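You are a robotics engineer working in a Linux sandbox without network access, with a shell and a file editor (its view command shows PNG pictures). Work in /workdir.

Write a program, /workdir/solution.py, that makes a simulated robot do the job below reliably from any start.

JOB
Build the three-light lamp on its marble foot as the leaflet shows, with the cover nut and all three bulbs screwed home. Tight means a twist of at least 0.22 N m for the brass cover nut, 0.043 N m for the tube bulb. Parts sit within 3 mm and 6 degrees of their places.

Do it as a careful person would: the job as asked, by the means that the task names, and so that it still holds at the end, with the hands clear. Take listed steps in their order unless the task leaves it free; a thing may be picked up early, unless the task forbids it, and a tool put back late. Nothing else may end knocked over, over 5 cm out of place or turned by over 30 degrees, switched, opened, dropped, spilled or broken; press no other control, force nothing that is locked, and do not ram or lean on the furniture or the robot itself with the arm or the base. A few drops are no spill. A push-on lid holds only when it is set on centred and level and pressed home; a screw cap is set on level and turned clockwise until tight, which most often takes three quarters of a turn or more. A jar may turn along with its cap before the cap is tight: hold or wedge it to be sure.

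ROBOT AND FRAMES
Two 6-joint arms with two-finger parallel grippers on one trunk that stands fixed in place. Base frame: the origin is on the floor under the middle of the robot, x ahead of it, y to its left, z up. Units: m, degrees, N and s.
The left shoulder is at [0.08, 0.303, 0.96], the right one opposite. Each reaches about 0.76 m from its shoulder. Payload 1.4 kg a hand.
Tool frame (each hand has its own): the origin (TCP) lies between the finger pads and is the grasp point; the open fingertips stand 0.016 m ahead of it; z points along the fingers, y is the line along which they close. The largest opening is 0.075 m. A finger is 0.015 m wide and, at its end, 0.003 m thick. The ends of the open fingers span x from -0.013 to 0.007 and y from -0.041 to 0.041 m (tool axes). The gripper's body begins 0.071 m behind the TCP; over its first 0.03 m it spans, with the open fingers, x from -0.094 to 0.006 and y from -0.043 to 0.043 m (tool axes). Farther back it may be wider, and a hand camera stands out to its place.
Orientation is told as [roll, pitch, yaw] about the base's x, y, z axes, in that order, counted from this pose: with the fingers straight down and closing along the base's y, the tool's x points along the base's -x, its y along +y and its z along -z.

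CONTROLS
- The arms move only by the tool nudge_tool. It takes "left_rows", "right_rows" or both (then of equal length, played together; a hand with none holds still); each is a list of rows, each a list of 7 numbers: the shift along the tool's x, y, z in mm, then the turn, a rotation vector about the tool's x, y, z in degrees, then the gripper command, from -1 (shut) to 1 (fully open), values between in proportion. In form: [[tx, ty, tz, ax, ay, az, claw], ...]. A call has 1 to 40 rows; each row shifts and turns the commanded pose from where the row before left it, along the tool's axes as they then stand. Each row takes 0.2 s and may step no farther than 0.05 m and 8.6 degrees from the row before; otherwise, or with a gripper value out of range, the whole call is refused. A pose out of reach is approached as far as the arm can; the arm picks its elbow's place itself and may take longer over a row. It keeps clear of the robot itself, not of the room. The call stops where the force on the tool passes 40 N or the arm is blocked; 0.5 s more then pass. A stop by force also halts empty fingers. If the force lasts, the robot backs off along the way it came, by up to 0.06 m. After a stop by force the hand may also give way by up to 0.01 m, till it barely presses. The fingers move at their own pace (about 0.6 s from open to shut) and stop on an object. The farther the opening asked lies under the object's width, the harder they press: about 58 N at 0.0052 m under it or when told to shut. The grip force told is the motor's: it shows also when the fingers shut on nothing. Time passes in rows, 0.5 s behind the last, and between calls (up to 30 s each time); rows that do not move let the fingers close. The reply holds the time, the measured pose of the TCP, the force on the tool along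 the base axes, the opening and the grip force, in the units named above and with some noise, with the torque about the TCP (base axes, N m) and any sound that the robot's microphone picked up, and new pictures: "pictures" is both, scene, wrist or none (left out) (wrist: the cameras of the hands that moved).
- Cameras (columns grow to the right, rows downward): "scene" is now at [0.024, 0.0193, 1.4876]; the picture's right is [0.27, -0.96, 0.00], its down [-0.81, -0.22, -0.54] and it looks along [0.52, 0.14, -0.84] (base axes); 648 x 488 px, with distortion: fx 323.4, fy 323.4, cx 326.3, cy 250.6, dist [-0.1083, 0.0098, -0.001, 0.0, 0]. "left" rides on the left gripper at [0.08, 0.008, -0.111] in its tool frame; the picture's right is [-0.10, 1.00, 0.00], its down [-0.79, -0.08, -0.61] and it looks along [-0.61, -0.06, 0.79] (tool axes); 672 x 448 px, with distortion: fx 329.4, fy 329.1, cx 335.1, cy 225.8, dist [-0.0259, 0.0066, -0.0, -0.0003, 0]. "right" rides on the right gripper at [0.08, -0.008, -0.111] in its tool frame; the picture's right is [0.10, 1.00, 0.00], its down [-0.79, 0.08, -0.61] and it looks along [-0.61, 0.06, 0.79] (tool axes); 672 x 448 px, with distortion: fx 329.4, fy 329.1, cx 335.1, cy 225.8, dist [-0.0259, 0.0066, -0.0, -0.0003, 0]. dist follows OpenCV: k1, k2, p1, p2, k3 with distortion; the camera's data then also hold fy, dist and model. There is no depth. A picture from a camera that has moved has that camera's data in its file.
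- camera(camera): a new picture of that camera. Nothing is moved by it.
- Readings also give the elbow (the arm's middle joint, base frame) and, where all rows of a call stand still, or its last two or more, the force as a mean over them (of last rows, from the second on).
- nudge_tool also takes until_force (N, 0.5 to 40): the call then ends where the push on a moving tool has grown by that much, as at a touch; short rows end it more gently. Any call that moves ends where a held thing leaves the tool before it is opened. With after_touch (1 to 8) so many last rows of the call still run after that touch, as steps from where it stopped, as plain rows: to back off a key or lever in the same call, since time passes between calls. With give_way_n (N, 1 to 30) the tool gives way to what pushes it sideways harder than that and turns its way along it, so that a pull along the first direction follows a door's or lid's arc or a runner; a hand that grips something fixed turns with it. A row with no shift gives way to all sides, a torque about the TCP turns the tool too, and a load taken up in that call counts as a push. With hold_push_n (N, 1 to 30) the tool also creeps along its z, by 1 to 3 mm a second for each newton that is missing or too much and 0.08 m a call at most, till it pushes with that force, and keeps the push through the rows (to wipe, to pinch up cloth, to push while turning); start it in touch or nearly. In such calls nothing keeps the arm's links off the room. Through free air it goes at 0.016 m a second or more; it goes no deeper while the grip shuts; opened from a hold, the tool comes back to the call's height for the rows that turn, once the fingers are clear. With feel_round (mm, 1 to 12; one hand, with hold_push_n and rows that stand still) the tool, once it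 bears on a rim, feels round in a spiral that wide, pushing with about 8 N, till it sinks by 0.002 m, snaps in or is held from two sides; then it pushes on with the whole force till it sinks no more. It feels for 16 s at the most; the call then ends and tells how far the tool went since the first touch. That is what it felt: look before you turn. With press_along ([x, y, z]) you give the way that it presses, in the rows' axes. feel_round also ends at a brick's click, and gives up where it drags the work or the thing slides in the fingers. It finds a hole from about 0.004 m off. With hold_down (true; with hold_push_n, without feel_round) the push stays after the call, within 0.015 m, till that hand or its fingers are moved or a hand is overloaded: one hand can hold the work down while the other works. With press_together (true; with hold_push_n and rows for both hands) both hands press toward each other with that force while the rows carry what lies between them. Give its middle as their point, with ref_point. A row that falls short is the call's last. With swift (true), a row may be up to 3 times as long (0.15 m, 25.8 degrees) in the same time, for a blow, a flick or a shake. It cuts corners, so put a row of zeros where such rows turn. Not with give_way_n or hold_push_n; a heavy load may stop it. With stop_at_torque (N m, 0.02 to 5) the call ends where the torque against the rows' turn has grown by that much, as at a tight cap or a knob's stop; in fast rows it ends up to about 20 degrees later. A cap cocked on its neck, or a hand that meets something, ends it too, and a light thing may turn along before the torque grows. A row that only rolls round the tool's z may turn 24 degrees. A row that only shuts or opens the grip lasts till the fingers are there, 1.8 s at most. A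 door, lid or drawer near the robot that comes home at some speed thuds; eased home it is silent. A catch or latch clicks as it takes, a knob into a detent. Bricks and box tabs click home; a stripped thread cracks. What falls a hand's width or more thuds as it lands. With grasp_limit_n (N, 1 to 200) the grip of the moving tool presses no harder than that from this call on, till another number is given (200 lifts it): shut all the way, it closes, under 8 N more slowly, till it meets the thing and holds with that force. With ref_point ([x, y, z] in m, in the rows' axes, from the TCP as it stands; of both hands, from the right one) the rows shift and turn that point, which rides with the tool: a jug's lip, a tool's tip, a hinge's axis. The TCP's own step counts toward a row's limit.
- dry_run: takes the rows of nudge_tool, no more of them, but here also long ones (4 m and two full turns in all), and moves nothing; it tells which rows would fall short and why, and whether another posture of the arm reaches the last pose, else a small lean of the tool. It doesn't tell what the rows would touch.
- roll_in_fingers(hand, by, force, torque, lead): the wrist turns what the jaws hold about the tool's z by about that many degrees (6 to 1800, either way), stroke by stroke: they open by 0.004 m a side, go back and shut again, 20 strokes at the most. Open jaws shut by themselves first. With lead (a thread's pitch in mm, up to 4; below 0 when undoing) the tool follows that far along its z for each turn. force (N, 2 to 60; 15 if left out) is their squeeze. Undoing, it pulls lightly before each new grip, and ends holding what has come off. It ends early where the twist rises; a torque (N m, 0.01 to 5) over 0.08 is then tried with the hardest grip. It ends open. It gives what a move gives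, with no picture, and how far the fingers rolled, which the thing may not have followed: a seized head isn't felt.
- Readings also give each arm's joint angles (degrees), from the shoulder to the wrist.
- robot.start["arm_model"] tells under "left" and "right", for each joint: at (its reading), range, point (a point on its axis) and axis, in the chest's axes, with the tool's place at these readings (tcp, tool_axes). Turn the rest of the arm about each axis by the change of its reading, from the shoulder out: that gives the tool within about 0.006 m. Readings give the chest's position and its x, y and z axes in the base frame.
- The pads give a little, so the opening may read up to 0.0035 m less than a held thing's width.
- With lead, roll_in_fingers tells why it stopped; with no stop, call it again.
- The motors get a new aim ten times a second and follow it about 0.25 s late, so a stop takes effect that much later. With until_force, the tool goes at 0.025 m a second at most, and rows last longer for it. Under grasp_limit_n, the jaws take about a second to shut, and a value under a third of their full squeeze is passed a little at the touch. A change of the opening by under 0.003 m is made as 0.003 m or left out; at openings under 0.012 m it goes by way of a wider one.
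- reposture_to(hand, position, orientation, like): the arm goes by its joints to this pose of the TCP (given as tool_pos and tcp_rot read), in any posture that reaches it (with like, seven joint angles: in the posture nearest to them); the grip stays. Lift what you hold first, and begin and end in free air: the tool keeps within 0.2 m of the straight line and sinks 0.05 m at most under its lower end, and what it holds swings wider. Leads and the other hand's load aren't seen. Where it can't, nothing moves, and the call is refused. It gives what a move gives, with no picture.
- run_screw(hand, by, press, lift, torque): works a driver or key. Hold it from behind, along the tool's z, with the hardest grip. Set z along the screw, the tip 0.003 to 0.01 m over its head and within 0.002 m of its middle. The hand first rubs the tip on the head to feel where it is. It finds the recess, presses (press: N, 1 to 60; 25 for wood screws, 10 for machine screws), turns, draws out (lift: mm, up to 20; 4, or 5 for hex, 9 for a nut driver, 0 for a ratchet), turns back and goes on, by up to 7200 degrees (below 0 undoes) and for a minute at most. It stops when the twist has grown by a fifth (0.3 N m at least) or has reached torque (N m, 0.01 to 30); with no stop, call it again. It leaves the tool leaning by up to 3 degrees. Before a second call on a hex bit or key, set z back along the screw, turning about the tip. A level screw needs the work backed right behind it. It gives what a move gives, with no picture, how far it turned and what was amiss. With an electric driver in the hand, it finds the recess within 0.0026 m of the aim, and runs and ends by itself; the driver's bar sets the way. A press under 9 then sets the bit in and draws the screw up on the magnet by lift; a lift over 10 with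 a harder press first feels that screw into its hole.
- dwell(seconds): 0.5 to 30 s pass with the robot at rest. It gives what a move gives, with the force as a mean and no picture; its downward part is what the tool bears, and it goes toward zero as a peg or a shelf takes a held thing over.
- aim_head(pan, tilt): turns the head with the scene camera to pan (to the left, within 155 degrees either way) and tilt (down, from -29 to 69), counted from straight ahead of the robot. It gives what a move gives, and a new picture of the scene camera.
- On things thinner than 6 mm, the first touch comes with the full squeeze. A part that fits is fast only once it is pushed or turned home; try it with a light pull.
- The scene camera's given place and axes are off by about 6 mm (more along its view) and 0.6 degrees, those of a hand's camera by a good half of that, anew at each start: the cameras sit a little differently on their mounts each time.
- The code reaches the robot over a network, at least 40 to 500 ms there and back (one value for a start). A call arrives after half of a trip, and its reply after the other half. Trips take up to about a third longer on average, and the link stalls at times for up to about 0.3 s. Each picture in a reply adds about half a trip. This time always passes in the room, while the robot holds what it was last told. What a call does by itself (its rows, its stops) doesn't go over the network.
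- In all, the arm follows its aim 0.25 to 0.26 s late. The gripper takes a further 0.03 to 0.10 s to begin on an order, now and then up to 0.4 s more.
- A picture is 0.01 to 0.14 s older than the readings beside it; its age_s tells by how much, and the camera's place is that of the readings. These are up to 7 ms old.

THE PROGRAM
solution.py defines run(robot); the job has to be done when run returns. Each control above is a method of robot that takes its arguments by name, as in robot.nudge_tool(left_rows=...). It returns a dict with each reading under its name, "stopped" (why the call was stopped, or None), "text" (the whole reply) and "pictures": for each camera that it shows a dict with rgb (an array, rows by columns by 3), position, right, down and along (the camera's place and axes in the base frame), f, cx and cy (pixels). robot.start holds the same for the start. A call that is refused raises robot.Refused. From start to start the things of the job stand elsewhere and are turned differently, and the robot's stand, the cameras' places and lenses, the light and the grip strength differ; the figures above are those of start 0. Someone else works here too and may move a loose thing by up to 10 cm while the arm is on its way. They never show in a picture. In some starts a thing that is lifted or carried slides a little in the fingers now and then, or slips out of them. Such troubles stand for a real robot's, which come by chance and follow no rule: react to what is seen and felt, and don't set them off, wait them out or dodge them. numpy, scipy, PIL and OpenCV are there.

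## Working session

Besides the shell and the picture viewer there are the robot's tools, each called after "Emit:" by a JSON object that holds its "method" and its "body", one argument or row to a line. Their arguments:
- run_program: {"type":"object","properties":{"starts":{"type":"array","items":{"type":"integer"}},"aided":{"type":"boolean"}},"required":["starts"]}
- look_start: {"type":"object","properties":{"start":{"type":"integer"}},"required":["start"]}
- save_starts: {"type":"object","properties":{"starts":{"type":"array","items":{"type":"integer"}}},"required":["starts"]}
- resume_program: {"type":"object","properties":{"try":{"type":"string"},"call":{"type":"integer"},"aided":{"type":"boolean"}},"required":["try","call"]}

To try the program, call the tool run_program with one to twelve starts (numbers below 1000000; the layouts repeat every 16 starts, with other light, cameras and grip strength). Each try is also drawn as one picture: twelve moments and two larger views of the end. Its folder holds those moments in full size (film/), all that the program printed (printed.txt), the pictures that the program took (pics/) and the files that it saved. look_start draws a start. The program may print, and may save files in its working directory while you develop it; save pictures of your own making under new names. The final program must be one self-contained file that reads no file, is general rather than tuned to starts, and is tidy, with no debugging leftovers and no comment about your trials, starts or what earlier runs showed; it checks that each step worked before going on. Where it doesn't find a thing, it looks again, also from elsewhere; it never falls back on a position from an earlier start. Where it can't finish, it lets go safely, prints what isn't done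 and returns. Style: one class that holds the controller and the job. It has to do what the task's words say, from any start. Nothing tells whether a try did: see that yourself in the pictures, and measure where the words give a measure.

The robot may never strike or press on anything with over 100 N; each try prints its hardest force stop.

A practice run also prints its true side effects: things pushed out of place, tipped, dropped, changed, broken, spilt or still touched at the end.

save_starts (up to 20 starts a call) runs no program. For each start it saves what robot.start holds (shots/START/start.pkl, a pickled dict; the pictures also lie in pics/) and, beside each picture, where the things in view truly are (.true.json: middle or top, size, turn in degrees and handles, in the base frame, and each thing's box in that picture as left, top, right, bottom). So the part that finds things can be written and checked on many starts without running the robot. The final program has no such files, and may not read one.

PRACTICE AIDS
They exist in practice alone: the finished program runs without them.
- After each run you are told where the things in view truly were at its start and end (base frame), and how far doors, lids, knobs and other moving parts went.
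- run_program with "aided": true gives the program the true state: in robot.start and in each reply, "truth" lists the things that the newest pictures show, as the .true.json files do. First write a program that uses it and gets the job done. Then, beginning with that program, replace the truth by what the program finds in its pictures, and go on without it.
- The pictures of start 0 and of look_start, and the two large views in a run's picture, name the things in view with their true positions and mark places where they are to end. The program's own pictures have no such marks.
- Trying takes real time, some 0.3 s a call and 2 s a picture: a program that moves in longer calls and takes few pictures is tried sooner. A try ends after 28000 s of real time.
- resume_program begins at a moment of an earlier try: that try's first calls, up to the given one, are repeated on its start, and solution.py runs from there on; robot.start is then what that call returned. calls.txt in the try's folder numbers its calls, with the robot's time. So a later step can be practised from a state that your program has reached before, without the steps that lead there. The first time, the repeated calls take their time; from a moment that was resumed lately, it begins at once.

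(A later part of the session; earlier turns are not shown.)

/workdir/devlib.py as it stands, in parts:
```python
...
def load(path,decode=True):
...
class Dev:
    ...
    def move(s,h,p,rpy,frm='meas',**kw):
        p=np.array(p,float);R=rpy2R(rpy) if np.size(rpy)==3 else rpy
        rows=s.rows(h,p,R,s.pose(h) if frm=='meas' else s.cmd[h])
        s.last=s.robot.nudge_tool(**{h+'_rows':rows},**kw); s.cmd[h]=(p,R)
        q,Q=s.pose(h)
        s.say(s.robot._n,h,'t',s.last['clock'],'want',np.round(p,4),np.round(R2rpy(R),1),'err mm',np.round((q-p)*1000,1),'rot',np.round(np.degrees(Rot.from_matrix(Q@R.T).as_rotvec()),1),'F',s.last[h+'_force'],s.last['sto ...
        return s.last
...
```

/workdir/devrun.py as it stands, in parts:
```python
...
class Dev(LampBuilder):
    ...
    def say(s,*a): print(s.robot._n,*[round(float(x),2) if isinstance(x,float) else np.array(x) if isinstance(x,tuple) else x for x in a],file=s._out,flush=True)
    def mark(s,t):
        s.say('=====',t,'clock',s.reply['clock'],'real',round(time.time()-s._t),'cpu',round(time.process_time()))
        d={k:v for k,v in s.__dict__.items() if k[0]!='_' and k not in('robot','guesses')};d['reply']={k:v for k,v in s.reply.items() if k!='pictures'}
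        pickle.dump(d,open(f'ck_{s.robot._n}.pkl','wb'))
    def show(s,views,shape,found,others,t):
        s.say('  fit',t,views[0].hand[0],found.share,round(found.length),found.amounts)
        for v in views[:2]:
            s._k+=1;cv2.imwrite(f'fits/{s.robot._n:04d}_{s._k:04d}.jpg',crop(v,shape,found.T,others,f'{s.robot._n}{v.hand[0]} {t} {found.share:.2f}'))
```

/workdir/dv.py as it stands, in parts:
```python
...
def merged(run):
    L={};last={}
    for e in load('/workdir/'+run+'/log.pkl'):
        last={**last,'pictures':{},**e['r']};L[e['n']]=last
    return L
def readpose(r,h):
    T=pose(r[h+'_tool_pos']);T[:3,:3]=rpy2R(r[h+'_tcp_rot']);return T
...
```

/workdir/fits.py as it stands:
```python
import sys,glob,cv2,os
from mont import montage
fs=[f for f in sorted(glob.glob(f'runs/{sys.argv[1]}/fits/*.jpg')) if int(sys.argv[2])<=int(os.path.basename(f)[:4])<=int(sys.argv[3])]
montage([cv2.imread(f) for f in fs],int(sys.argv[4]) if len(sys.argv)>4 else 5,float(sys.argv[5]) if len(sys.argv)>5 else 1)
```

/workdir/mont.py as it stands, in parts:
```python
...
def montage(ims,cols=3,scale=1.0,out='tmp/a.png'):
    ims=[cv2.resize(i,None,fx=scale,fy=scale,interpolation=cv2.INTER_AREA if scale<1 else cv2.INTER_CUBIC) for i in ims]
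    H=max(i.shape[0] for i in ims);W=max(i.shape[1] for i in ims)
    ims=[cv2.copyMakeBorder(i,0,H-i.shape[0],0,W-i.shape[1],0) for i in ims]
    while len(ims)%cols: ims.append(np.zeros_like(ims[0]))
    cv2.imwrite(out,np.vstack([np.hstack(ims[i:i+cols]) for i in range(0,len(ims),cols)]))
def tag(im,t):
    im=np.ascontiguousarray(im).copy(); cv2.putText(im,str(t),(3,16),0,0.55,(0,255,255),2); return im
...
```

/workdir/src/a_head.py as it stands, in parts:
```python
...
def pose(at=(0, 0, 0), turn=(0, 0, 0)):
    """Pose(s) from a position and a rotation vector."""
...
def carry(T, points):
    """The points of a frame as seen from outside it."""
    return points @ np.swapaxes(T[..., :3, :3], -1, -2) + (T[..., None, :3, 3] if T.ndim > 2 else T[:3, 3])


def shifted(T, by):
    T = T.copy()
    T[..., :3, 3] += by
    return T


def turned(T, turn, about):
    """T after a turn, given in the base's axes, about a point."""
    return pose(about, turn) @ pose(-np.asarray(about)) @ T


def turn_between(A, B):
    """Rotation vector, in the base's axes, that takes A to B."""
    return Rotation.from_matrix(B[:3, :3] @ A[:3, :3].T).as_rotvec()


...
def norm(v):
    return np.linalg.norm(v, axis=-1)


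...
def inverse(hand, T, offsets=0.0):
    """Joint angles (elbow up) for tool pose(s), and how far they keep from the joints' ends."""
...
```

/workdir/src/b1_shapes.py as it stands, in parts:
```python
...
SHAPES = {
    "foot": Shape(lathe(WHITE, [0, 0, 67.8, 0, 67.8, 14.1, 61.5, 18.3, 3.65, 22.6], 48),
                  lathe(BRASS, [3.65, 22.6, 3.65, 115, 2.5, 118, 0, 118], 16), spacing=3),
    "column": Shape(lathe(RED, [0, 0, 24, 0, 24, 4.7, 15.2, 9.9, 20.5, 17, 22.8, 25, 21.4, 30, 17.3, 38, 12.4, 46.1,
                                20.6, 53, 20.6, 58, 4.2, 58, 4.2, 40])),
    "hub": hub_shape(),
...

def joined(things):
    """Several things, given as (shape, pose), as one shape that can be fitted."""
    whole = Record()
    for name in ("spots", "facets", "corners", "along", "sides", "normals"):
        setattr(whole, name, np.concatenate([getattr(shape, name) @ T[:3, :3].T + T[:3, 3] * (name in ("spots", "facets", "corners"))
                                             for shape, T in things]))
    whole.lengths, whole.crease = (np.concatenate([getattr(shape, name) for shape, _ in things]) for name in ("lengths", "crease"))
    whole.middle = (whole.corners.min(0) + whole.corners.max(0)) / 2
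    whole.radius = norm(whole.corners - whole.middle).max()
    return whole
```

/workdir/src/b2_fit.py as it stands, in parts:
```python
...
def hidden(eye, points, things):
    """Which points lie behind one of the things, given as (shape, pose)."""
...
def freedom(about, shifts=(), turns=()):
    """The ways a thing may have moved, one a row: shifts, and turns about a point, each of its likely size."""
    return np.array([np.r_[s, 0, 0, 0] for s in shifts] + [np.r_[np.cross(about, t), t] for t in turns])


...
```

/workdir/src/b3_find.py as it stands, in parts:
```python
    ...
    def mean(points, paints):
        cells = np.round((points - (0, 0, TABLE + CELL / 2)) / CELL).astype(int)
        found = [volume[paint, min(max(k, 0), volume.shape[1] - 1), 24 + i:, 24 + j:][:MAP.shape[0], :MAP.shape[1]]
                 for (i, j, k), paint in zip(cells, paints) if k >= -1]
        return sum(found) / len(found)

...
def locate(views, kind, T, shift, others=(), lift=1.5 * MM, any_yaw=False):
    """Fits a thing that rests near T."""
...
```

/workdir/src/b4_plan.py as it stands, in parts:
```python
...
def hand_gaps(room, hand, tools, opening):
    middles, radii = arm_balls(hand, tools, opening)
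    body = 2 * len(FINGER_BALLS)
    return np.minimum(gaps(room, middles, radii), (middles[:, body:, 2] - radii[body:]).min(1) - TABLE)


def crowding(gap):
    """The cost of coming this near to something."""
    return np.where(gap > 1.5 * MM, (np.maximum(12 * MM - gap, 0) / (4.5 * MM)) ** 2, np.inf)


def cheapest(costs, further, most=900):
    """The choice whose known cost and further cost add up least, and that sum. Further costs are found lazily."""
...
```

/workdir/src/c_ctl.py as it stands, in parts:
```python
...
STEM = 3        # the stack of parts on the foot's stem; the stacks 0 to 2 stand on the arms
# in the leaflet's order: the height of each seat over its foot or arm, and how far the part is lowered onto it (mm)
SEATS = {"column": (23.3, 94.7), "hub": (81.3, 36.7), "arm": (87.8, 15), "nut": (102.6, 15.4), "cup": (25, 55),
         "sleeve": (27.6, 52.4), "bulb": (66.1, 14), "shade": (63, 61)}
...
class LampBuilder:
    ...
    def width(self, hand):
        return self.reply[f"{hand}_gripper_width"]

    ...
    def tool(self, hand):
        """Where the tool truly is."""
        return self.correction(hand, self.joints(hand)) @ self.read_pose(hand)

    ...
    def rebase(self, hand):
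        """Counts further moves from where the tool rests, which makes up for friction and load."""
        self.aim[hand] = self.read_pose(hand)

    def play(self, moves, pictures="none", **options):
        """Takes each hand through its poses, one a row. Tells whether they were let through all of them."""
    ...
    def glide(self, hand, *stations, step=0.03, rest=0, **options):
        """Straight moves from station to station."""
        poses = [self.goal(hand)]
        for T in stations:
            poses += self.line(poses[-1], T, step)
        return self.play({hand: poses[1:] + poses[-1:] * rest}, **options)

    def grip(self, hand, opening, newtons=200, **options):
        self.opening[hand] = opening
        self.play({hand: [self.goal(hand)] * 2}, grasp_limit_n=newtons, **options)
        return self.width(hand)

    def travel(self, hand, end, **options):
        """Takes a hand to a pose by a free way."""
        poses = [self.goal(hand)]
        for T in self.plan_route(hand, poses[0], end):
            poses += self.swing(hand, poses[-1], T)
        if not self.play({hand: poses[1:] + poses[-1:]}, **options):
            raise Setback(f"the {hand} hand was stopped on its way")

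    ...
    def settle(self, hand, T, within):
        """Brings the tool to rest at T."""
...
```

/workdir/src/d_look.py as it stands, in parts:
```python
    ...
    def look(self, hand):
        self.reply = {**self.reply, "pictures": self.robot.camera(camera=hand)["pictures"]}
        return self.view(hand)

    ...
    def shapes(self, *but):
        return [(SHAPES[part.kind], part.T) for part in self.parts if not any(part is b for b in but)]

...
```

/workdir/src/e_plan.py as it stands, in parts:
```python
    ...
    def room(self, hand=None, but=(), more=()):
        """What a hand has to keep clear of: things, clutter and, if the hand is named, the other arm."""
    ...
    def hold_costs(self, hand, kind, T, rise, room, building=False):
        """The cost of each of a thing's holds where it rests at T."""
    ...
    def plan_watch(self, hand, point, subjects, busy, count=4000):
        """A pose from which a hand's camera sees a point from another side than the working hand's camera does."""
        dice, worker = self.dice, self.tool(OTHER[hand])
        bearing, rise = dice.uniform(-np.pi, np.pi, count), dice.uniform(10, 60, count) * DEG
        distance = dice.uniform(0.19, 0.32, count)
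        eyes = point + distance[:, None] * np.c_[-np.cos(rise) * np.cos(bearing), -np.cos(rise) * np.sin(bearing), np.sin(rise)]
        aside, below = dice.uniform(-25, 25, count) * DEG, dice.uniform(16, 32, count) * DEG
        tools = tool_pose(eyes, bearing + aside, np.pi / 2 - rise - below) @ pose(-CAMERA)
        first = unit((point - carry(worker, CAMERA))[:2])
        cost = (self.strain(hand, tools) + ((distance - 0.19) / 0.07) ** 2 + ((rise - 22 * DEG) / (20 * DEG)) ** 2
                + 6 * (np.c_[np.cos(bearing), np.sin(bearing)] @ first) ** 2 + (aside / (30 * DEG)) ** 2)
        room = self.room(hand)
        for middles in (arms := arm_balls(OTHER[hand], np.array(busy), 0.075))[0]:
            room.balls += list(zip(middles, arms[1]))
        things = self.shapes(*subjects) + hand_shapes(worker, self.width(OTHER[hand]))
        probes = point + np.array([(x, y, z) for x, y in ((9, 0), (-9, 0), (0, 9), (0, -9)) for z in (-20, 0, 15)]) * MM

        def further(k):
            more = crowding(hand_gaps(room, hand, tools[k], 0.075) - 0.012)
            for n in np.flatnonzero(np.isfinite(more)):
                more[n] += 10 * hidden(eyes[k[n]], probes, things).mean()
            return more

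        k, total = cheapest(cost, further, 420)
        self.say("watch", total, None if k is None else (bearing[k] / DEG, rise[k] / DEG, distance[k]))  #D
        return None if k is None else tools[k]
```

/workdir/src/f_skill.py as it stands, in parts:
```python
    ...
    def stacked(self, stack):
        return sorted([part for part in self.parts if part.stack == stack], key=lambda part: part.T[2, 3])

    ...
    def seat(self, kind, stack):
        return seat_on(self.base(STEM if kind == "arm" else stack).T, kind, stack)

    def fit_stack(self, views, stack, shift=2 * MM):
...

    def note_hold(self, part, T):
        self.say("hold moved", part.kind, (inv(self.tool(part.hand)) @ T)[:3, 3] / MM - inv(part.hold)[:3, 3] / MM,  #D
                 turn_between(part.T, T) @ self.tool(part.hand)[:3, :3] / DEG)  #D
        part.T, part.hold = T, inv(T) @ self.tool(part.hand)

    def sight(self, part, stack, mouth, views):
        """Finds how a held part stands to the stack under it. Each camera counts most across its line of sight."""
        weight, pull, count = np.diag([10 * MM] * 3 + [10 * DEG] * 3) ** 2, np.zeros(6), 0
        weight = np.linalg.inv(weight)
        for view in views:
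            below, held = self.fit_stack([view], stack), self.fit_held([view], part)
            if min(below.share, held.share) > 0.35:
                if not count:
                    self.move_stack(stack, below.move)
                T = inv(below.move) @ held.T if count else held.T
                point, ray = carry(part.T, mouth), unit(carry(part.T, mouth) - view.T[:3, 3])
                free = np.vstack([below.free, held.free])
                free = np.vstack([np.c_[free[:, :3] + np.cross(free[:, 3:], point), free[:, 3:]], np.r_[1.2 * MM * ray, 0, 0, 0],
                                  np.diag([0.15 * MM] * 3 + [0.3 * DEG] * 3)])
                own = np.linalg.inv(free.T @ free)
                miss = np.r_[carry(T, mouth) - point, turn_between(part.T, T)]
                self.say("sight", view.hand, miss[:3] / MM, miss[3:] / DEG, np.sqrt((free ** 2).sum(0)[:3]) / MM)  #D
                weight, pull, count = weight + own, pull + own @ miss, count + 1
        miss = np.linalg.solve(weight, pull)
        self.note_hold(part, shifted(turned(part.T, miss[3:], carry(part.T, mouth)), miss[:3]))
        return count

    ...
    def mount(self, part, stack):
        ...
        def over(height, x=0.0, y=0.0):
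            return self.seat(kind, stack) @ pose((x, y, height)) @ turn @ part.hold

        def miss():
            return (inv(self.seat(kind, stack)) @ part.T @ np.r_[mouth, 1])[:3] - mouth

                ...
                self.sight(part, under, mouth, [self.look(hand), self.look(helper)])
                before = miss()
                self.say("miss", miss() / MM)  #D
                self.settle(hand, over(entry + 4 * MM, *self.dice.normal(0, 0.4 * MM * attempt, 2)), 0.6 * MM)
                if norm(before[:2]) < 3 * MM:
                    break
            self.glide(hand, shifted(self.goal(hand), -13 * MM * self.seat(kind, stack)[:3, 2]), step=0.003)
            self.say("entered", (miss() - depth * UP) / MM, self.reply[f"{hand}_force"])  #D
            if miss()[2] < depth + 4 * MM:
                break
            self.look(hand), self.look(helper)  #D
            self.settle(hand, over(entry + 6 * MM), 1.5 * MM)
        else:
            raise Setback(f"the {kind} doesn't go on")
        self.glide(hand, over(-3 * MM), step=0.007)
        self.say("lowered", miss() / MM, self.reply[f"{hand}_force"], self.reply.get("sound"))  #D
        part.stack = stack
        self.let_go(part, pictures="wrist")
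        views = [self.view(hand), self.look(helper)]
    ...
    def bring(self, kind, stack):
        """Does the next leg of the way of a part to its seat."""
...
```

```bash
cd /workdir && sed -n '/^95 /,/^135 /p' runs/016_start1/dev.txt | grep -v sight | head -60; python - <<'EOF'
from devlib import load
from mont import *
L={e['n']:e for e in load('/workdir/runs/016_start1/log.pkl')}
ims=[]
for n in (100,101,106,107,126,127):
    for c,p in L[n]['r']['pictures'].items(): ims.append(tag(cv2.resize((255*(p['rgb'][::-1,::-1,::-1][170:448,150:520]/255.)**.65).astype(np.uint8),None,fx=1.4,fy=1.4,interpolation=2),f'{n}{c}'))
montage(ims,3)
for n in (104,105): print(L[n]['r']['right_tool_pos'],L[n]['r']['right_tcp_rot'],L[n]['r']['right_joint angles'],L[n]['r']['right_moment'],[k for k in L[n]['r'] if not k.startswith(('left_','right_'))])
EOF
```

```text
95   fit held arm r 0.86 820 [ 0.1  0.3  0.  -0.2 -0.2  0.   0.2]
95 hold moved arm [-0.4  0.5  0.3] [-0.5 -0.6 -0.5]
95 ===== mount arm 2 clock 258.3 real 200 cpu 10
96 watch 0.57 [-56.5  15.3   0.2]
98 settle right [-1.1 -1.7 -0.5] [-0.5  0.   0. ]
99 settle right [-1.   0.6  0.5] [-0.2 -0.3  0.4]
101   fit stack3 r 0.74 1093 [-0.6 -0.2 -0.3 -0.2  0.2 -0.1]
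101   fit held arm r 0.81 822 [-0.1 -0.1 -0.   0.2 -0.1 -0.1 -0. ]
101   fit stack3 l 0.59 553 [ 0.5 -0.6 -0.2 -0.3 -0.4 -0.4]
101   fit held arm l 0.6 667 [-0.1  0.9 -0.5 -0.1  0.1 -0.1  0.2]
101 hold moved arm [-0.3 -1.4 -0.7] [-0.   0.1 -0.8]
101 miss [ 0.1 -0.2 25.2]
102 settle right [ 0.5 -0.2  0.9] [ 0.  -0.3  0.2]
103 settle right [-1.9  0.7 -1.3] [-0.2  0.1  0. ]
104 settle right [ 1.3 -0.2 -0.1] [ 0.1 -0.   0.2]
105 entered [-5.3  2.6  8.5] [-0.9, 0.5, 1.2]
108 settle right [ 0.7 -0.  -0.5] [-0.1 -0.  -0.1]
110   fit stack3 r 0.74 1141 [ 0.   0.   0.3 -0.2 -0.1  0. ]
110   fit held arm r 0.64 855 [ 0.1  1.4  0.4 -0.4 -0.2 -0.1  0.6]
110   fit stack3 l 0.6 546 [ 0.5 -0.6 -0.6 -0.2 -0.2 -0.1]
110   fit held arm l 0.63 671 [ 0.4  1.1 -0.1  0.  -0.   0.1 -0.2]
110 hold moved arm [-0.2  2.2 -0.2] [-0.9 -0.4 -1.1]
110 miss [-1.3 -2.6 21.1]
111 settle right [0.6 0.1 1. ] [ 0.  -0.  -0.2]
112 settle right [-0.4 -0.8 -1.2] [-0.2  0.1 -0.1]
113 settle right [-0.2  0.6  0.9] [-0.  -0.4  0. ]
114 entered [-4.7  1.4  8.9] [0.4, 0.3, 1.1]
117 settle right [ 0.1 -0.9  0.5] [-0.   0.1  0.3]
119   fit stack3 r 0.74 1127 [-0.2  0.2 -0.1  0.2  0.1 -0. ]
119   fit held arm r 0.74 866 [ 0.3 -0.6 -0.   0.2 -0.4  0.2 -0.5]
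119   fit stack3 l 0.58 534 [ 0.7 -0.9 -0.4 -0.2 -0.5 -0.1]
119   fit held arm l 0.59 661 [-0.2  0.7  0.   0.   0.1  0.1 -0.3]
119 hold moved arm [-0.4 -0.8  0.4] [ 0.8 -0.3  1.5]
119 miss [ 0.9  3.5 21.5]
120 settle right [ 0.4 -0.9  0.1] [-0.1  0.1  0.1]
121 settle right [-0.4 -0.2  0.3] [ 0.1  0.1 -0.1]
123   fit stack3 r 0.74 1081 [ 0.2 -0.1 -0.3  0.   0.2 -0.2]
123   fit held arm r 0.8 861 [-0.   0.1  0.3 -0.2  0.1  0.1 -0.1]
123   fit stack3 l 0.59 568 [ 0.6 -0.8 -0.3 -0.2 -0.7  0.1]
123   fit held arm l 0.63 665 [ 0.1  1.2 -0.3  0.2  0.2 -0.  -0.1]
123 hold moved arm [ 0.6  0.5 -0.3] [0.1 0.5 0.7]
123 miss [-0.2 -0.3 19.2]
124 settle right [-0.2 -0.2 -0.3] [ 0.1  0.2 -0.2]
125 entered [-6.4  1.6  9.1] [-0.3, -0.2, 2.4]
128 settle right [0.4 0.2 0.3] [ 0.1 -0.   0.2]
130   fit stack3 r 0.7 1112 [-0.3  0.3  0.1 -0.  -0.1  0.1]
130   fit held arm r 0.8 805 [ 0.  -0.6  0.5  0.2 -0.3 -0.1  0. ]
130   fit stack3 l 0.61 588 [ 1.  -1.2 -0.4 -0.1 -0.6 -0.1]
130   fit held arm l 0.63 668 [-0.2  0.8 -0.1  0.  -0.1 -0.   0.1]
130 hold moved arm [-0.6 -0.6  0.5] [ 0.2 -0.4 -0. ]
130 miss [-0.5  1.7 21.4]
131 settle right [-0.7  0.8  1. ] [ 0.1 -0.  -0.1]
132 settle right [ 0.6 -1.1 -0.2] [-0.   0.   0.1]
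133 settle right [ 0.1 -0.2 -0.3] [ 0.   0.2 -0.2]
134 entered [0.1 0.8 3.2] [-0.2, 0.2, -0.2]
135 lowered [-0.2  0.4  0.8] [0.4, -0.4, 3.6] None
[0.34, -0.0496, 0.9092] [0.7, -19.7, 27.9] [42.1, 15.9, 0.0, 102.5, 42.3, 94.0, 13.3] [0.0, 0.03, -0.02] ['stopped', 'text', 'clock', "right joints allow a turn about the tool's z of", 'chest position', 'chest axes', 'head pan, tilt', 'pictures']
[0.3429, -0.0472, 0.9029] [1.1, -20.9, 27.8] [42.0, 16.0, 0.0, 103.9, 39.5, 94.0, 13.3] [0.08, -0.02, 0.01] ['stopped', 'text', 'clock', "right joints allow a turn about the tool's z of", 'chest position', 'chest axes', 'head pan, tilt', 'pictures']
```

View /workdir/tmp/a.png

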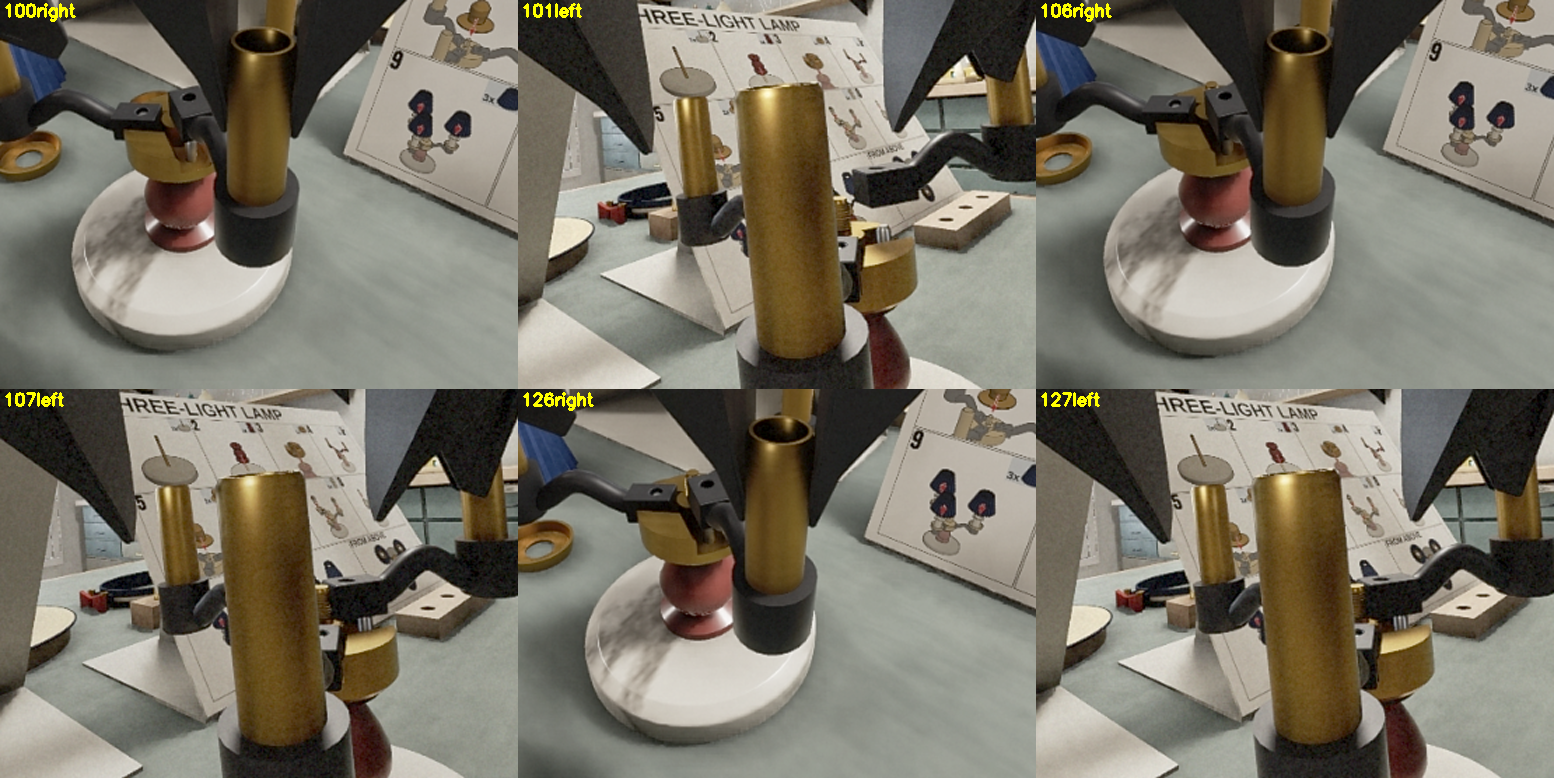

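```bash
cd /workdir && cat > tmp/m3.py <<'EOF'
import sys;sys.path.insert(0,'/workdir')
from dv import *
import re
run=sys.argv[1];L={e['n']:e for e in load(f'/workdir/runs/{run}/log.pkl',False)};M=merged('runs/'+run)
ns=[int(l.split()[0])-(l.split()[1]=='gripped') for l in open(f'/workdir/runs/{run}/dev.txt') if re.match(r'\d+ (entered|gripped)',l)]
for n in ns:
    h=[k for k in L[n]['kw'] if k.endswith('rows')][0][:-5];A=readpose(M[n-1],h);C=A
    for r in L[n]['kw'][h+'_rows']: C=C@pose(np.array(r[:3])*MM,np.array(r[3:6])*DEG)
    q0,qc,q1=(inverse(h,T)[0]/DEG for T in (A,C,readpose(M[n],h)))
    print(n,h[0],qc-q0,'lag',qc-q1,(readpose(M[n],h)-C)[:3,3]*1000)
EOF
python tmp/m3.py 016_start1
```

```text
15 r [-0.53  4.02 -1.03 -3.08 -0.18 -0.51] lag [-0.05  0.33 -0.24 -0.06 -0.16 -0.03] [-0.71 -0.42  1.41]
27 r [ 0.01  0.15  2.71 -2.85  0.    0.01] lag [ 0.03 -0.    0.69 -0.75 -0.06  0.01] [ 0.21 -0.41  3.  ]
35 l [-0.27  4.78 -3.97 -0.85 -0.1  -0.26] lag [-0.08  0.4  -0.84  0.31 -0.04 -0.18] [-1.71  0.99 -0.26]
46 l [ 0.02  0.87  1.77 -2.64  0.01  0.02] lag [ 0.06 -0.03  0.59 -0.67  0.08  0.08] [ 0.56 -0.14  2.3 ]
54 r [-1.    5.62 -0.96 -4.87 -0.45 -0.91] lag [-0.19 -0.16  0.05  0.   -0.24 -0.27] [ 0.14  0.66 -0.64]
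66 r [ 0.01  0.29  2.46 -2.75  0.    0.  ] lag [-0.03  0.27  0.21 -0.17 -0.01 -0.14] [0.21 0.58 3.4 ]
75 r [ 2.64  4.3   2.89 -8.26  0.03  2.85] lag [ 0.22  0.54  0.29 -0.75  0.05  0.27] [ 0.86 -0.34  2.63]
84 r [ 0.02 -0.03  3.   -2.97  0.01  0.02] lag [ 0.04  0.25  0.26 -0.19  0.15 -0.05] [0.19 0.52 3.3 ]
93 r [ 2.41  4.89  2.35 -8.16  0.25  2.57] lag [-0.1   0.41 -0.05 -0.26  0.24 -0.13] [-0.23  1.19  1.26]
105 r [ 0.03  0.78  2.06 -2.83  0.01  0.03] lag [0.09 0.68 0.48 0.1  0.11 0.1 ] [3.01 2.27 6.71]
114 r [ 0.02  0.76  2.07 -2.83  0.01  0.02] lag [ 0.05  0.55  0.62 -0.13  0.02  0.05] [2.7  2.09 6.41]
125 r [ 0.04  0.77  2.07 -2.83  0.01  0.04] lag [-0.13  0.67  0.66  0.09 -0.07 -0.  ] [3.09 3.64 7.51]
134 r [ 0.03  0.76  2.07 -2.83  0.01  0.03] lag [ 0.04  0.28  0.48 -0.68 -0.11  0.05] [ 0.46 -0.44  3.61]
```

```bash
cd /workdir && python - <<'EOF'
p='src/b1_shapes.py';s=open(p).read()
a=s.index('def joined(')
s=s[:a]+'''def joined(things, about=np.zeros(3), within=np.inf):
    """Several things, given as (shape, pose), as one shape that is fitted by its edges near a point."""
    def gathered(name, moves):
        return np.concatenate([getattr(shape, name) @ T[:3, :3].T + moves * T[:3, 3] for shape, T in things])

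    spots, corners = gathered("spots", 1), gathered("corners", 1)
    near, middle = norm(spots - about) < within, (corners.min(0) + corners.max(0)) / 2
    return Record(spots=spots[near], along=gathered("along", 0)[near], sides=gathered("sides", 0)[near],
                  lengths=np.concatenate([shape.lengths for shape, _ in things])[near],
                  crease=np.concatenate([shape.crease for shape, _ in things])[near], corners=corners, middle=middle,
                  facets=gathered("facets", 1), normals=gathered("normals", 0), radius=norm(corners - middle).max())
'''
open(p,'w').write(s)
p='src/c_ctl.py';s=open(p).read()
s=s.replace('''{"column": (23.3, 94.7), "hub": (81.3, 36.7), "arm": (87.8, 15), "nut": (102.6, 15.4),''','''{"column": (23.6, 94.4), "hub": (81.6, 36.4), "arm": (88.1, 15), "nut": (102.6, 15.4),''')
open(p,'w').write(s)
p='src/f_skill.py';s=open(p).read()
s=s.replace('''                T = inv(below.move) @ held.T if count else held.T
                point, ray''','''                at = carry(held.T, mouth)
                stand = self.fit_near(view, self.stacked(stack), below.move if count else np.eye(4), at - 0.01 * UP)
                T = inv(stand) @ self.fit_near(view, [part], held.T @ inv(part.T), at + 0.005 * UP) @ part.T
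                point, ray''')
s=s.replace('''    def note_hold(''','''    def fit_near(self, view, parts, move, point):
        """Makes a move of some parts exact round a point."""
        shape = joined([(SHAPES[part.kind], move @ part.T) for part in parts], point, 0.034)
        found = fit([view], shape, np.eye(4), freedom(point, 0.5 * MM * np.eye(3), 0.5 * DEG * np.eye(3)), self.shapes(*parts), reach=1.6)
        shape.corners = shape.spots  #D
        self.show([view], shape, found, self.shapes(*parts), "near")  #D
        return found.T @ move

    def note_hold(''')
s=s.replace('''            if miss()[2] < depth + 4 * MM:
                break
''','''            if miss()[2] > depth + 5.5 * MM:
                turns = np.arange(24) * 55 * DEG
                spiral = np.linspace(1.5, 4.5, 24)[:, None] * MM * np.c_[np.cos(turns), np.sin(turns)]
                self.play({hand: [over(entry + MM)] + [over(entry - 3.5 * MM, *at) for at in spiral]
                           + [over(entry - 4 * MM), over(entry - 6.5 * MM), over(depth)]})
                self.say("spiral", (miss() - depth * UP) / MM, self.reply[f"{hand}_force"])  #D
            if miss()[2] < depth + 5.5 * MM or kind == "nut":
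                break
''')
open(p,'w').write(s)
p='src/e_plan.py';s=open(p).read()
a=s.index("        probes = point + np.array(");b=s.index("        self.say(\"watch\"")
s=s[:a]+'''        probes = point + np.array([(x, y, z) for x, y in ((16, 0), (-16, 0), (0, 16), (0, -16)) for z in (-20, -5, 15)]) * MM
        k = np.argsort(cost)[:1200]
        cost[k] += crowding(hand_gaps(room, hand, tools[k], 0.075) - 0.012)
        cost[np.setdiff1d(np.arange(count), k)] = np.inf
        k, total = cheapest(cost, lambda k: np.array([16 * hidden(eyes[n], probes, things).mean() for n in k]), 240)
'''+s[b:]
open(p,'w').write(s)
EOF
cat > solution.py <<'EOF'
import sys
sys.path.insert(0,'/workdir')
from devrun import *
def run(robot):
    b=Dev(robot,('016_start1',138))
    try:
        b.bring('nut',STEM);b.mark('nut on')
        part=[p for p in b.parts if p.kind=='nut'][0];H=HOLDS['nut'];room=b.room(but=[part])
        for h in HANDS:
            c=b.hold_costs(h,'nut',part.T,.02,room).reshape(len(TILTS),36)
            for t,row in zip(TILTS/DEG,c):
                if 0<=t<40: b.say(h,t,''.join('.' if not np.isfinite(x) else str(min(9,int(x))) for x in row))
    except Exception:
        b.say(traceback.format_exc())
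EOF
```

```text
(no output)
```

Emit:
{"method": "resume_program", "body": {
  "try": "016_start1",
  "call": 138
}}

```text
start 1: the program ran to its end; ended at 391 s after 22 calls; force stops 0; side effects: none; picture: runs/017_start1/film.png
truly, at the start (base frame, m): marble lamp foot middle [0.383, 0.036, 0.799], turned -89.0 degrees; turned red column middle [0.468, -0.108, 0.769], turned -114.0 degrees; brass arm hub middle [0.38, -0.143, 0.751], turned 23.0 degrees; black lamp arm middle [0.27, -0.296, 0.78], turned -90.0 degrees; brass drip cup middle [0.281, 0.19, 0.745], turned -69.0 degrees; cream candle sleeve middle [0.262, 0.09, 0.765], turned -103.0 degrees; indigo candle shade middle [0.25, 0.501, 0.775], turned 17.0 degrees; black lamp arm middle [0.269, -0.203, 0.78], turned 179.0 degrees; brass drip cup middle [0.367, 0.188, 0.745], turned 44.0 degrees; cream candle sleeve middle [0.236, 0.276, 0.765], turned -125.0 degrees; indigo candle shade middle [0.392, 0.45, 0.775], turned -98.0 degrees; black lamp arm middle [0.396, -0.342, 0.78], turned -84.0 degrees; brass drip cup middle [0.47, 0.154, 0.745], turned -84.0 degrees; cream candle sleeve middle [0.315, 0.292, 0.765], turned -63.0 degrees; indigo candle shade middle [0.422, 0.303, 0.775], turned -86.0 degrees; brass cover nut middle [0.249, -0.001, 0.761], turned -11.0 degrees
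truly, at the end (base frame, m): marble lamp foot middle [0.383, 0.036, 0.799], turned -89.0 degrees; turned red column middle [0.382, 0.036, 0.793], turned -113.0 degrees; brass arm hub middle [0.383, 0.036, 0.833], turned -29.0 degrees; black lamp arm middle [0.352, -0.017, 0.868], turned -120.0 degrees; brass drip cup middle [0.281, 0.19, 0.745], turned -69.0 degrees; cream candle sleeve middle [0.262, 0.09, 0.765], turned -103.0 degrees; indigo candle shade middle [0.25, 0.501, 0.775], turned 17.0 degrees; black lamp arm middle [0.351, 0.089, 0.868], turned 121.0 degrees; brass drip cup middle [0.367, 0.188, 0.745], turned 44.0 degrees; cream candle sleeve middle [0.236, 0.276, 0.765], turned -125.0 degrees; indigo candle shade middle [0.392, 0.45, 0.775], turned -98.0 degrees; black lamp arm middle [0.445, 0.037, 0.868], turned 0.0 degrees; brass drip cup middle [0.47, 0.154, 0.745], turned -84.0 degrees; cream candle sleeve middle [0.315, 0.292, 0.765], turned -63.0 degrees; indigo candle shade middle [0.422, 0.303, 0.775], turned -86.0 degrees; brass cover nut middle [0.383, 0.036, 0.873], turned 75.0 degrees
```

```bash
cd /workdir && cat runs/017_start1/dev.txt; python fits.py 017_start1 140 200 5
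```

```text
138 leg nut 3 direct left 0.01
140   fit take nut l 0.83 537 [ 0.1 -0.2 -0.8]
140 take nut left [ 0.3 -0.6 -1.2] 22.0
141 settle left [ 2.4 -2.1  2.1] [-0.4 -0.7 -0.1]
142 settle left [-0.1 -0.7  0.8] [-0.2  0.2  0.2]
144 gripped [-0.7  0.2  1.9] 27.2 27.9 26.1
145   fit held nut l 0.75 643 [-0.5  0.6  0.6  0.1 -0.  -0. ]
145 hold moved nut [-1.   0.5  1.1] [ 0.1 -0.  -0. ]
145 ===== mount nut 3 clock 353.2 real 16 cpu 1
146 watch 3.77 [77.5 12.4  0.3]
148 settle left [-0.8 -1.4  2.9] [-0.3  0.2  0. ]
149 settle left [ 1.  -0.3 -0.4] [ 0.  -0.2 -0.2]
151   fit stack3 l 0.74 895 [ 0.7 -0.5 -0.2 -0.1 -0.7  0.1]
151   fit held nut l 0.7 645 [-0.2  0.3  0.1  0.  -0.1 -0. ]
151   fit near l 0.74 271 [-0.1  0.1  0.1  0.   0.   0.2]
151   fit near l 0.71 597 [-0.1  0.   0.1  0.   0.1 -0. ]
151 sight left [ 0.7  0.  -0.1] [-0.  -0.2 -0.1] [0.9 0.3 0.9]
151   fit stack3 r 0.62 911 [-1.3 -0.4  1.2  0.5 -0.1  0.2]
151   fit held nut r 0.69 313 [ 0.8  0.  -0.8  0.2  0.1 -0.1]
151   fit near r 0.5 272 [ 0.2 -0.  -0.   0.2  0.2 -0.3]
151   fit near r 0.69 313 [-0.1  0.  -0.  -0.  -0.1  0. ]
151 sight right [ 0.3  1.7 -0.4] [-0.5  0.3 -0.5] [0.4 1.5 0.4]
151 hold moved nut [-0.3  0.2 -0. ] [0.3 0.1 0.2]
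151 miss [ 0.9  0.6 24.4]
152 settle left [ 0.4 -0.3 -1.1] [-0.1  0.2 -0.1]
153 settle left [0.5 0.7 0.7] [ 0.2 -0.2  0. ]
154 settle left [ 0.4 -0.7  0.6] [-0.  -0.1 -0.1]
155 entered [ 1.4 -1.8  7.2] [0.4, -0.1, 2.6]
156 spiral [0.6 0.2 3.5] [-0.2, 0.2, -1.0]
157 lowered [0.5 0.6 7.6] [-0.8, 0.6, 5.4] None
160   fit stack3 l 0.68 1221 [-0.3  0.3  0.6  0.6  0.   0.1]
160   fit seated l 0.74 546 [-0.1 -0.   0.1]
160 seated [0.3 0.6 7.8]
160   fit stack3 r 0.69 1173 [-1.2 -0.8  1.5  0.1 -0.3  0.3]
160   fit seated r 0.75 376 [-0.1  0.2 -0. ]
160 seated [0.3 1.  7.6]
160 ===== nut on clock 390.8 real 66 cpu 3
160 left 0.0 ............211223...........442211.
160 left 8.0 ............22111000000000000001122.
160 left 15.0 ..............1000000000000000001...
160 left 22.0 ..............2000000000000000002...
160 left 30.0 ...............10000000000000000....
160 left 37.0 ...............10000000000000001....
160 right 0.0 ....................................
160 right 8.0 .............................332233.
160 right 15.0 001......................10000000000
160 right 22.0 0002....................100000000000
160 right 30.0 0001....................100000000000
160 right 37.0 0001....................100000000000
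```

View /workdir/tmp/a.png

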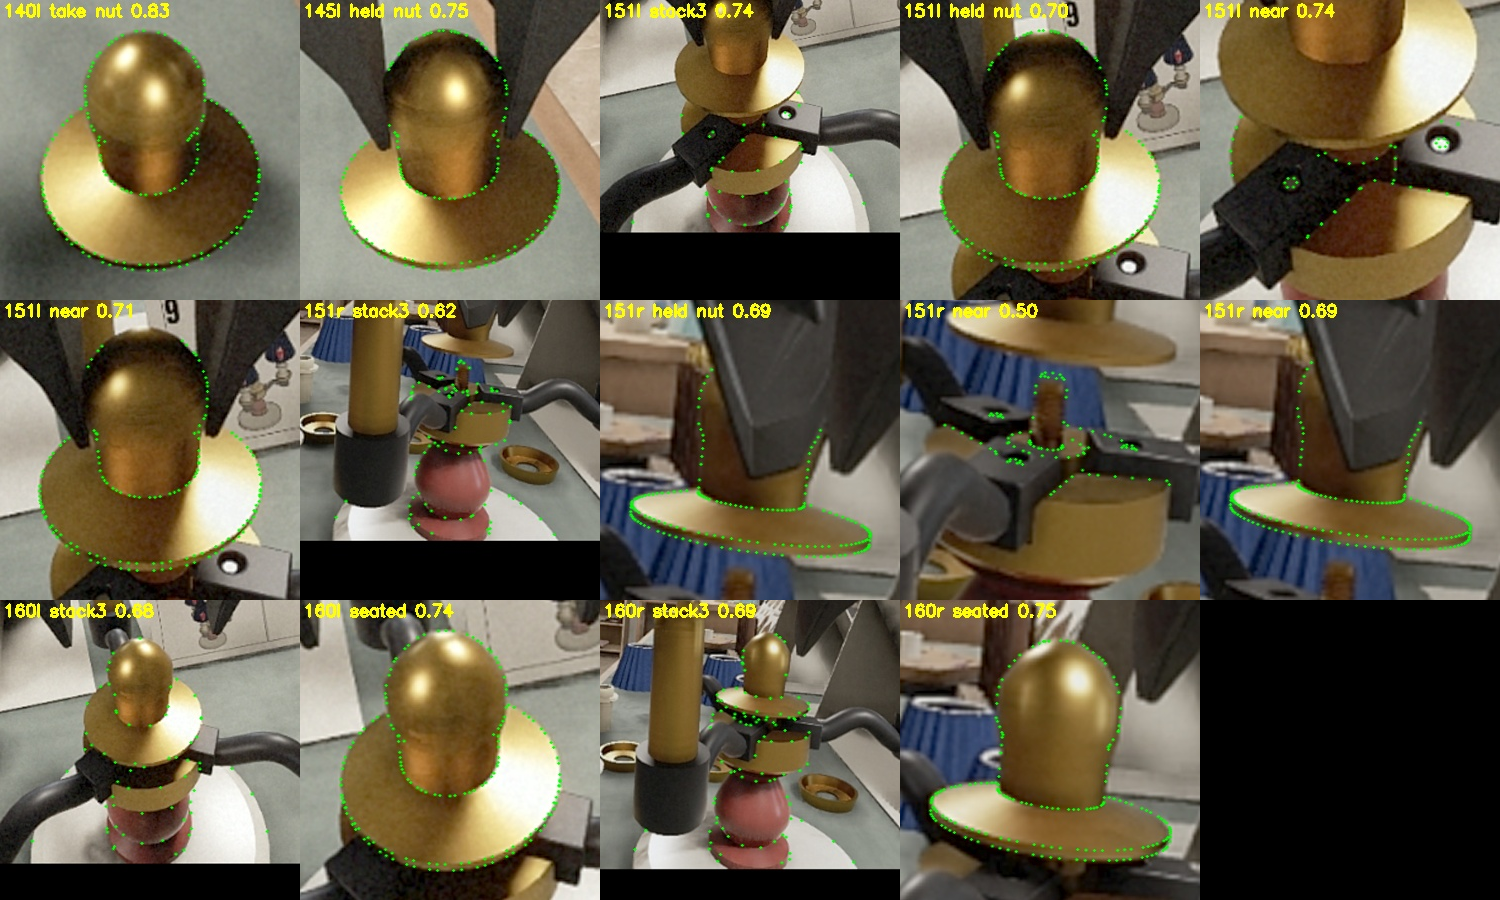

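```bash
cd /workdir
cat > solution.py <<'EOF'
import sys
sys.path.insert(0,'/workdir')
from devrun import *
def run(robot):
    b=Dev(robot,('017_start1',160))
    try:
        part=[p for p in b.parts if p.kind=='nut'][0];H=HOLDS['nut'];h='left'
        t=list(np.round(TILTS/DEG)).index(15);T0=shifted(part.T,5*MM*UP)@H.T[t*36+31];c=part.T[:3,3]
        def at(a,dz=0): return shifted(turned(T0,-a*DEG*UP,c),dz*MM*UP)
        b.opening[h]=.04
        b.travel(h,T0@pose((0,0,-BACK)));b.glide(h,T0,step=.01);b.settle(h,T0,MM)
        for k in range(16):
            w=b.grip(h,0,30);z0=b.tool(h)[2,3]
            ok=b.play({h:[at(a,-3*min(1,a/30)) for a in np.arange(8,153,8)]},stop_at_torque=.3)
            r=b.reply
            b.say(k,ok,r['stopped'],'w',w/MM,b.width(h)/MM,'turn',-turn_between(T0,b.tool(h))[2]/DEG,'dz',(b.tool(h)[2,3]-z0)/MM,(b.tool(h)-T0)[:3,3]/MM,r[h+'_force'],r[h+'_moment'],[l for l in r['text'].split('\n') if not l.startswith(('left','right','chest','head','clock'))])
            if k%2==0 or not ok:
                v=b.look('right');below=b.fit_stack([v],STEM)
                f=locate([v],'nut',below.move@shifted(part.T,4*MM*UP),1.5*MM,b.shapes(part),3*MM);b.say('   nut',(inv(below.move@b.seat('nut',STEM))@f.T)[:3,3]/MM,f.share)
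            if not ok: b.mark('stopped');break
            b.grip(h,.04);b.rebase(h)
            b.play({h:[at(a) for a in np.arange(144,-1,-8)]})
    except Exception:
        b.say(traceback.format_exc())
EOF
```

```text
(no output)
```

Emit:
{"method": "resume_program", "body": {
  "try": "017_start1",
  "call": 160
}}

```text
start 1: the program ran to its end; ended at 587 s after 71 calls; force stops 0; side effects: cl finial is still touched; picture: runs/018_start1/film.png
truly, at the start (base frame, m): marble lamp foot middle [0.383, 0.036, 0.799], turned -89.0 degrees; turned red column middle [0.468, -0.108, 0.769], turned -114.0 degrees; brass arm hub middle [0.38, -0.143, 0.751], turned 23.0 degrees; black lamp arm middle [0.27, -0.296, 0.78], turned -90.0 degrees; brass drip cup middle [0.281, 0.19, 0.745], turned -69.0 degrees; cream candle sleeve middle [0.262, 0.09, 0.765], turned -103.0 degrees; indigo candle shade middle [0.25, 0.501, 0.775], turned 17.0 degrees; black lamp arm middle [0.269, -0.203, 0.78], turned 179.0 degrees; brass drip cup middle [0.367, 0.188, 0.745], turned 44.0 degrees; cream candle sleeve middle [0.236, 0.276, 0.765], turned -125.0 degrees; indigo candle shade middle [0.392, 0.45, 0.775], turned -98.0 degrees; black lamp arm middle [0.396, -0.342, 0.78], turned -84.0 degrees; brass drip cup middle [0.47, 0.154, 0.745], turned -84.0 degrees; cream candle sleeve middle [0.315, 0.292, 0.765], turned -63.0 degrees; indigo candle shade middle [0.422, 0.303, 0.775], turned -86.0 degrees; brass cover nut middle [0.249, -0.001, 0.761], turned -11.0 degrees
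truly, at the end (base frame, m): marble lamp foot middle [0.383, 0.036, 0.799], turned -89.0 degrees; turned red column middle [0.382, 0.036, 0.793], turned -113.0 degrees; brass arm hub middle [0.383, 0.036, 0.833], turned -29.0 degrees; black lamp arm middle [0.353, -0.015, 0.87], turned -121.0 degrees; brass drip cup middle [0.281, 0.19, 0.745], turned -69.0 degrees; cream candle sleeve middle [0.262, 0.09, 0.765], turned -103.0 degrees; indigo candle shade middle [0.25, 0.501, 0.775], turned 17.0 degrees; black lamp arm middle [0.352, 0.087, 0.87], turned 122.0 degrees; brass drip cup middle [0.367, 0.188, 0.745], turned 44.0 degrees; cream candle sleeve middle [0.236, 0.276, 0.765], turned -125.0 degrees; indigo candle shade middle [0.392, 0.45, 0.775], turned -98.0 degrees; black lamp arm middle [0.443, 0.037, 0.87], turned 1.0 degrees; brass drip cup middle [0.47, 0.154, 0.745], turned -84.0 degrees; cream candle sleeve middle [0.315, 0.292, 0.765], turned -63.0 degrees; indigo candle shade middle [0.422, 0.303, 0.775], turned -86.0 degrees; brass cover nut middle [0.383, 0.036, 0.866], turned 65.0 degrees
```

```bash
cd /workdir && cat runs/018_start1/dev.txt
```

```text
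163 settle left [ 0.8 -5.5 -2.6] [-1.2 -0.3 -0.2]
164 settle left [ 2.   1.3 -3.5] [ 0.5 -0.4  0.1]
165 settle left [-0.2  0.6 -1.8] [0.5 0.1 0.3]
167 0 True None w 26.7 26.7 turn 151.53 dz -0.91 [-0.4  0.8 -2.7] [-0.6, 0.2, 0.1] [0.02, -0.06, 0.06] []
168   fit stack3 r 0.58 1051 [-1.4  0.4  0.5  0.7 -0.8  0.4]
168    nut [1.  0.8 8. ] 0.7
172 1 True None w 26.7 26.6 turn 151.93 dz -0.88 [-0.6  0.3 -2.7] [-1.9, 0.2, 0.8] [-0.06, -0.04, 0.06] []
176 2 True None w 26.6 26.6 turn 151.55 dz -0.54 [ 0.1  1.  -2.6] [0.2, -0.4, 0.9] [0.15, 0.25, 0.05] []
177   fit stack3 r 0.55 1064 [-1.3 -0.   0.8  0.3 -0.6  0.5]
177    nut [0.7 0.6 6.6] 0.67
181 3 True None w 26.6 26.5 turn 152.1 dz -0.66 [-0.2  0.1 -3.2] [-1.6, 1.0, 0.8] [-0.12, -0.02, 0.04] []
185 4 True None w 26.7 26.6 turn 151.49 dz -0.84 [-1.  -1.5 -1.9] [-2.6, 0.5, 0.8] [-0.08, 0.06, 0.07] []
186   fit stack3 r 0.55 1021 [-1.1 -0.2  0.7  0.1 -0.8  0.6]
186    nut [0.8 0.3 5.7] 0.67
190 5 True None w 26.7 26.6 turn 151.63 dz -0.54 [-0.   0.5 -1.2] [0.3, -1.0, 1.8] [0.0, 0.09, 0.02] []
194 6 True None w 26.7 26.6 turn 152.34 dz -0.93 [-0.2  0.2 -2.8] [-2.5, 1.0, 0.1] [-0.05, -0.21, 0.06] []
195   fit stack3 r 0.58 1044 [-1.   0.   0.6  0.3 -0.3  0.5]
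195    nut [0.4 0.5 4.5] 0.65
199 7 True None w 26.7 26.6 turn 151.72 dz -0.53 [-0.1  0.3 -2. ] [-2.3, -0.8, -0.4] [-0.08, -0.14, 0.06] []
203 8 True None w 26.7 26.7 turn 151.94 dz -0.86 [-0.5 -0.8 -2.4] [-2.0, -0.6, 0.5] [0.04, 0.03, 0.05] []
204   fit stack3 r 0.6 1040 [-1.  -0.4  1.   0.4 -0.3  0.4]
204    nut [0.3 0.7 3.3] 0.62
208 9 True None w 26.7 26.6 turn 151.74 dz -0.89 [ 0.   0.  -3.3] [-4.4, -0.5, -0.4] [-0.06, -0.2, 0.07] []
212 10 True None w 26.7 26.6 turn 151.73 dz -0.41 [ 0.1  0.3 -3. ] [-0.5, -2.4, 0.5] [0.08, -0.06, 0.06] []
213   fit stack3 r 0.65 1047 [-0.9 -0.6  1.2 -0.  -0.3  0.4]
213    nut [0.2 0.6 2.2] 0.63
217 11 True None w 26.7 26.7 turn 151.92 dz -0.97 [ 0.2 -0.3 -0.8] [-0.3, -0.7, 1.5] [0.07, 0.23, 0.06] []
221 12 True None w 26.7 26.6 turn 151.6 dz -0.6 [-0.4 -0.8 -2.3] [0.7, -1.1, 1.7] [-0.02, 0.16, 0.05] []
222   fit stack3 r 0.64 1038 [-0.8 -0.1  0.8  0.8 -0.4  0.4]
222    nut [0.5 0.6 1.6] 0.66
226 13 True None w 26.7 26.6 turn 151.88 dz -0.91 [ 0.2  0.4 -0.3] [-0.3, -0.6, 0.6] [0.1, 0.3, -0.04] []
230 14 False stopped in row 11 (left hand): the torque grew by the amount asked; the commanded pose is now the measured one w 26.7 26.7 turn 80.79 dz -0.19 [ 0.8  0.9 -1.2] [1.0, -0.8, 0.2] [-0.02, 0.04, -0.05] ['stopped in row 11 (left hand): the torque grew by the amount asked; the commanded pose is now the measured one']
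231   fit stack3 r 0.73 1051 [-0.9 -1.2  1.8 -0.1 -0.2  0.3]
231    nut [0.1 0.3 0.1] 0.75
231 ===== stopped clock 586.8 real 319 cpu 2
```

```bash
cd /workdir
python - <<'EOF'
from devlib import load
import glob
W={f:[e['wall'] for e in load(f,False)] for f in glob.glob('/workdir/runs/012_*/log.pkl')}
t0=min(w[0] for w in W.values())
for f,w in sorted(W.items(),key=lambda a:a[1][0]): print(f[14:28],round(w[0]-t0),round(w[-1]-t0))
EOF
```

```text
012_start10/lo 0 35
012_start1/log 0 35
012_start8/log 0 33
012_start4/log 1 35
012_start12/lo 15 47
012_start15/lo 16 49
012_start13/lo 17 49
012_start5/log 17 50
012_start3/log 31 63
012_start9/log 32 63
```

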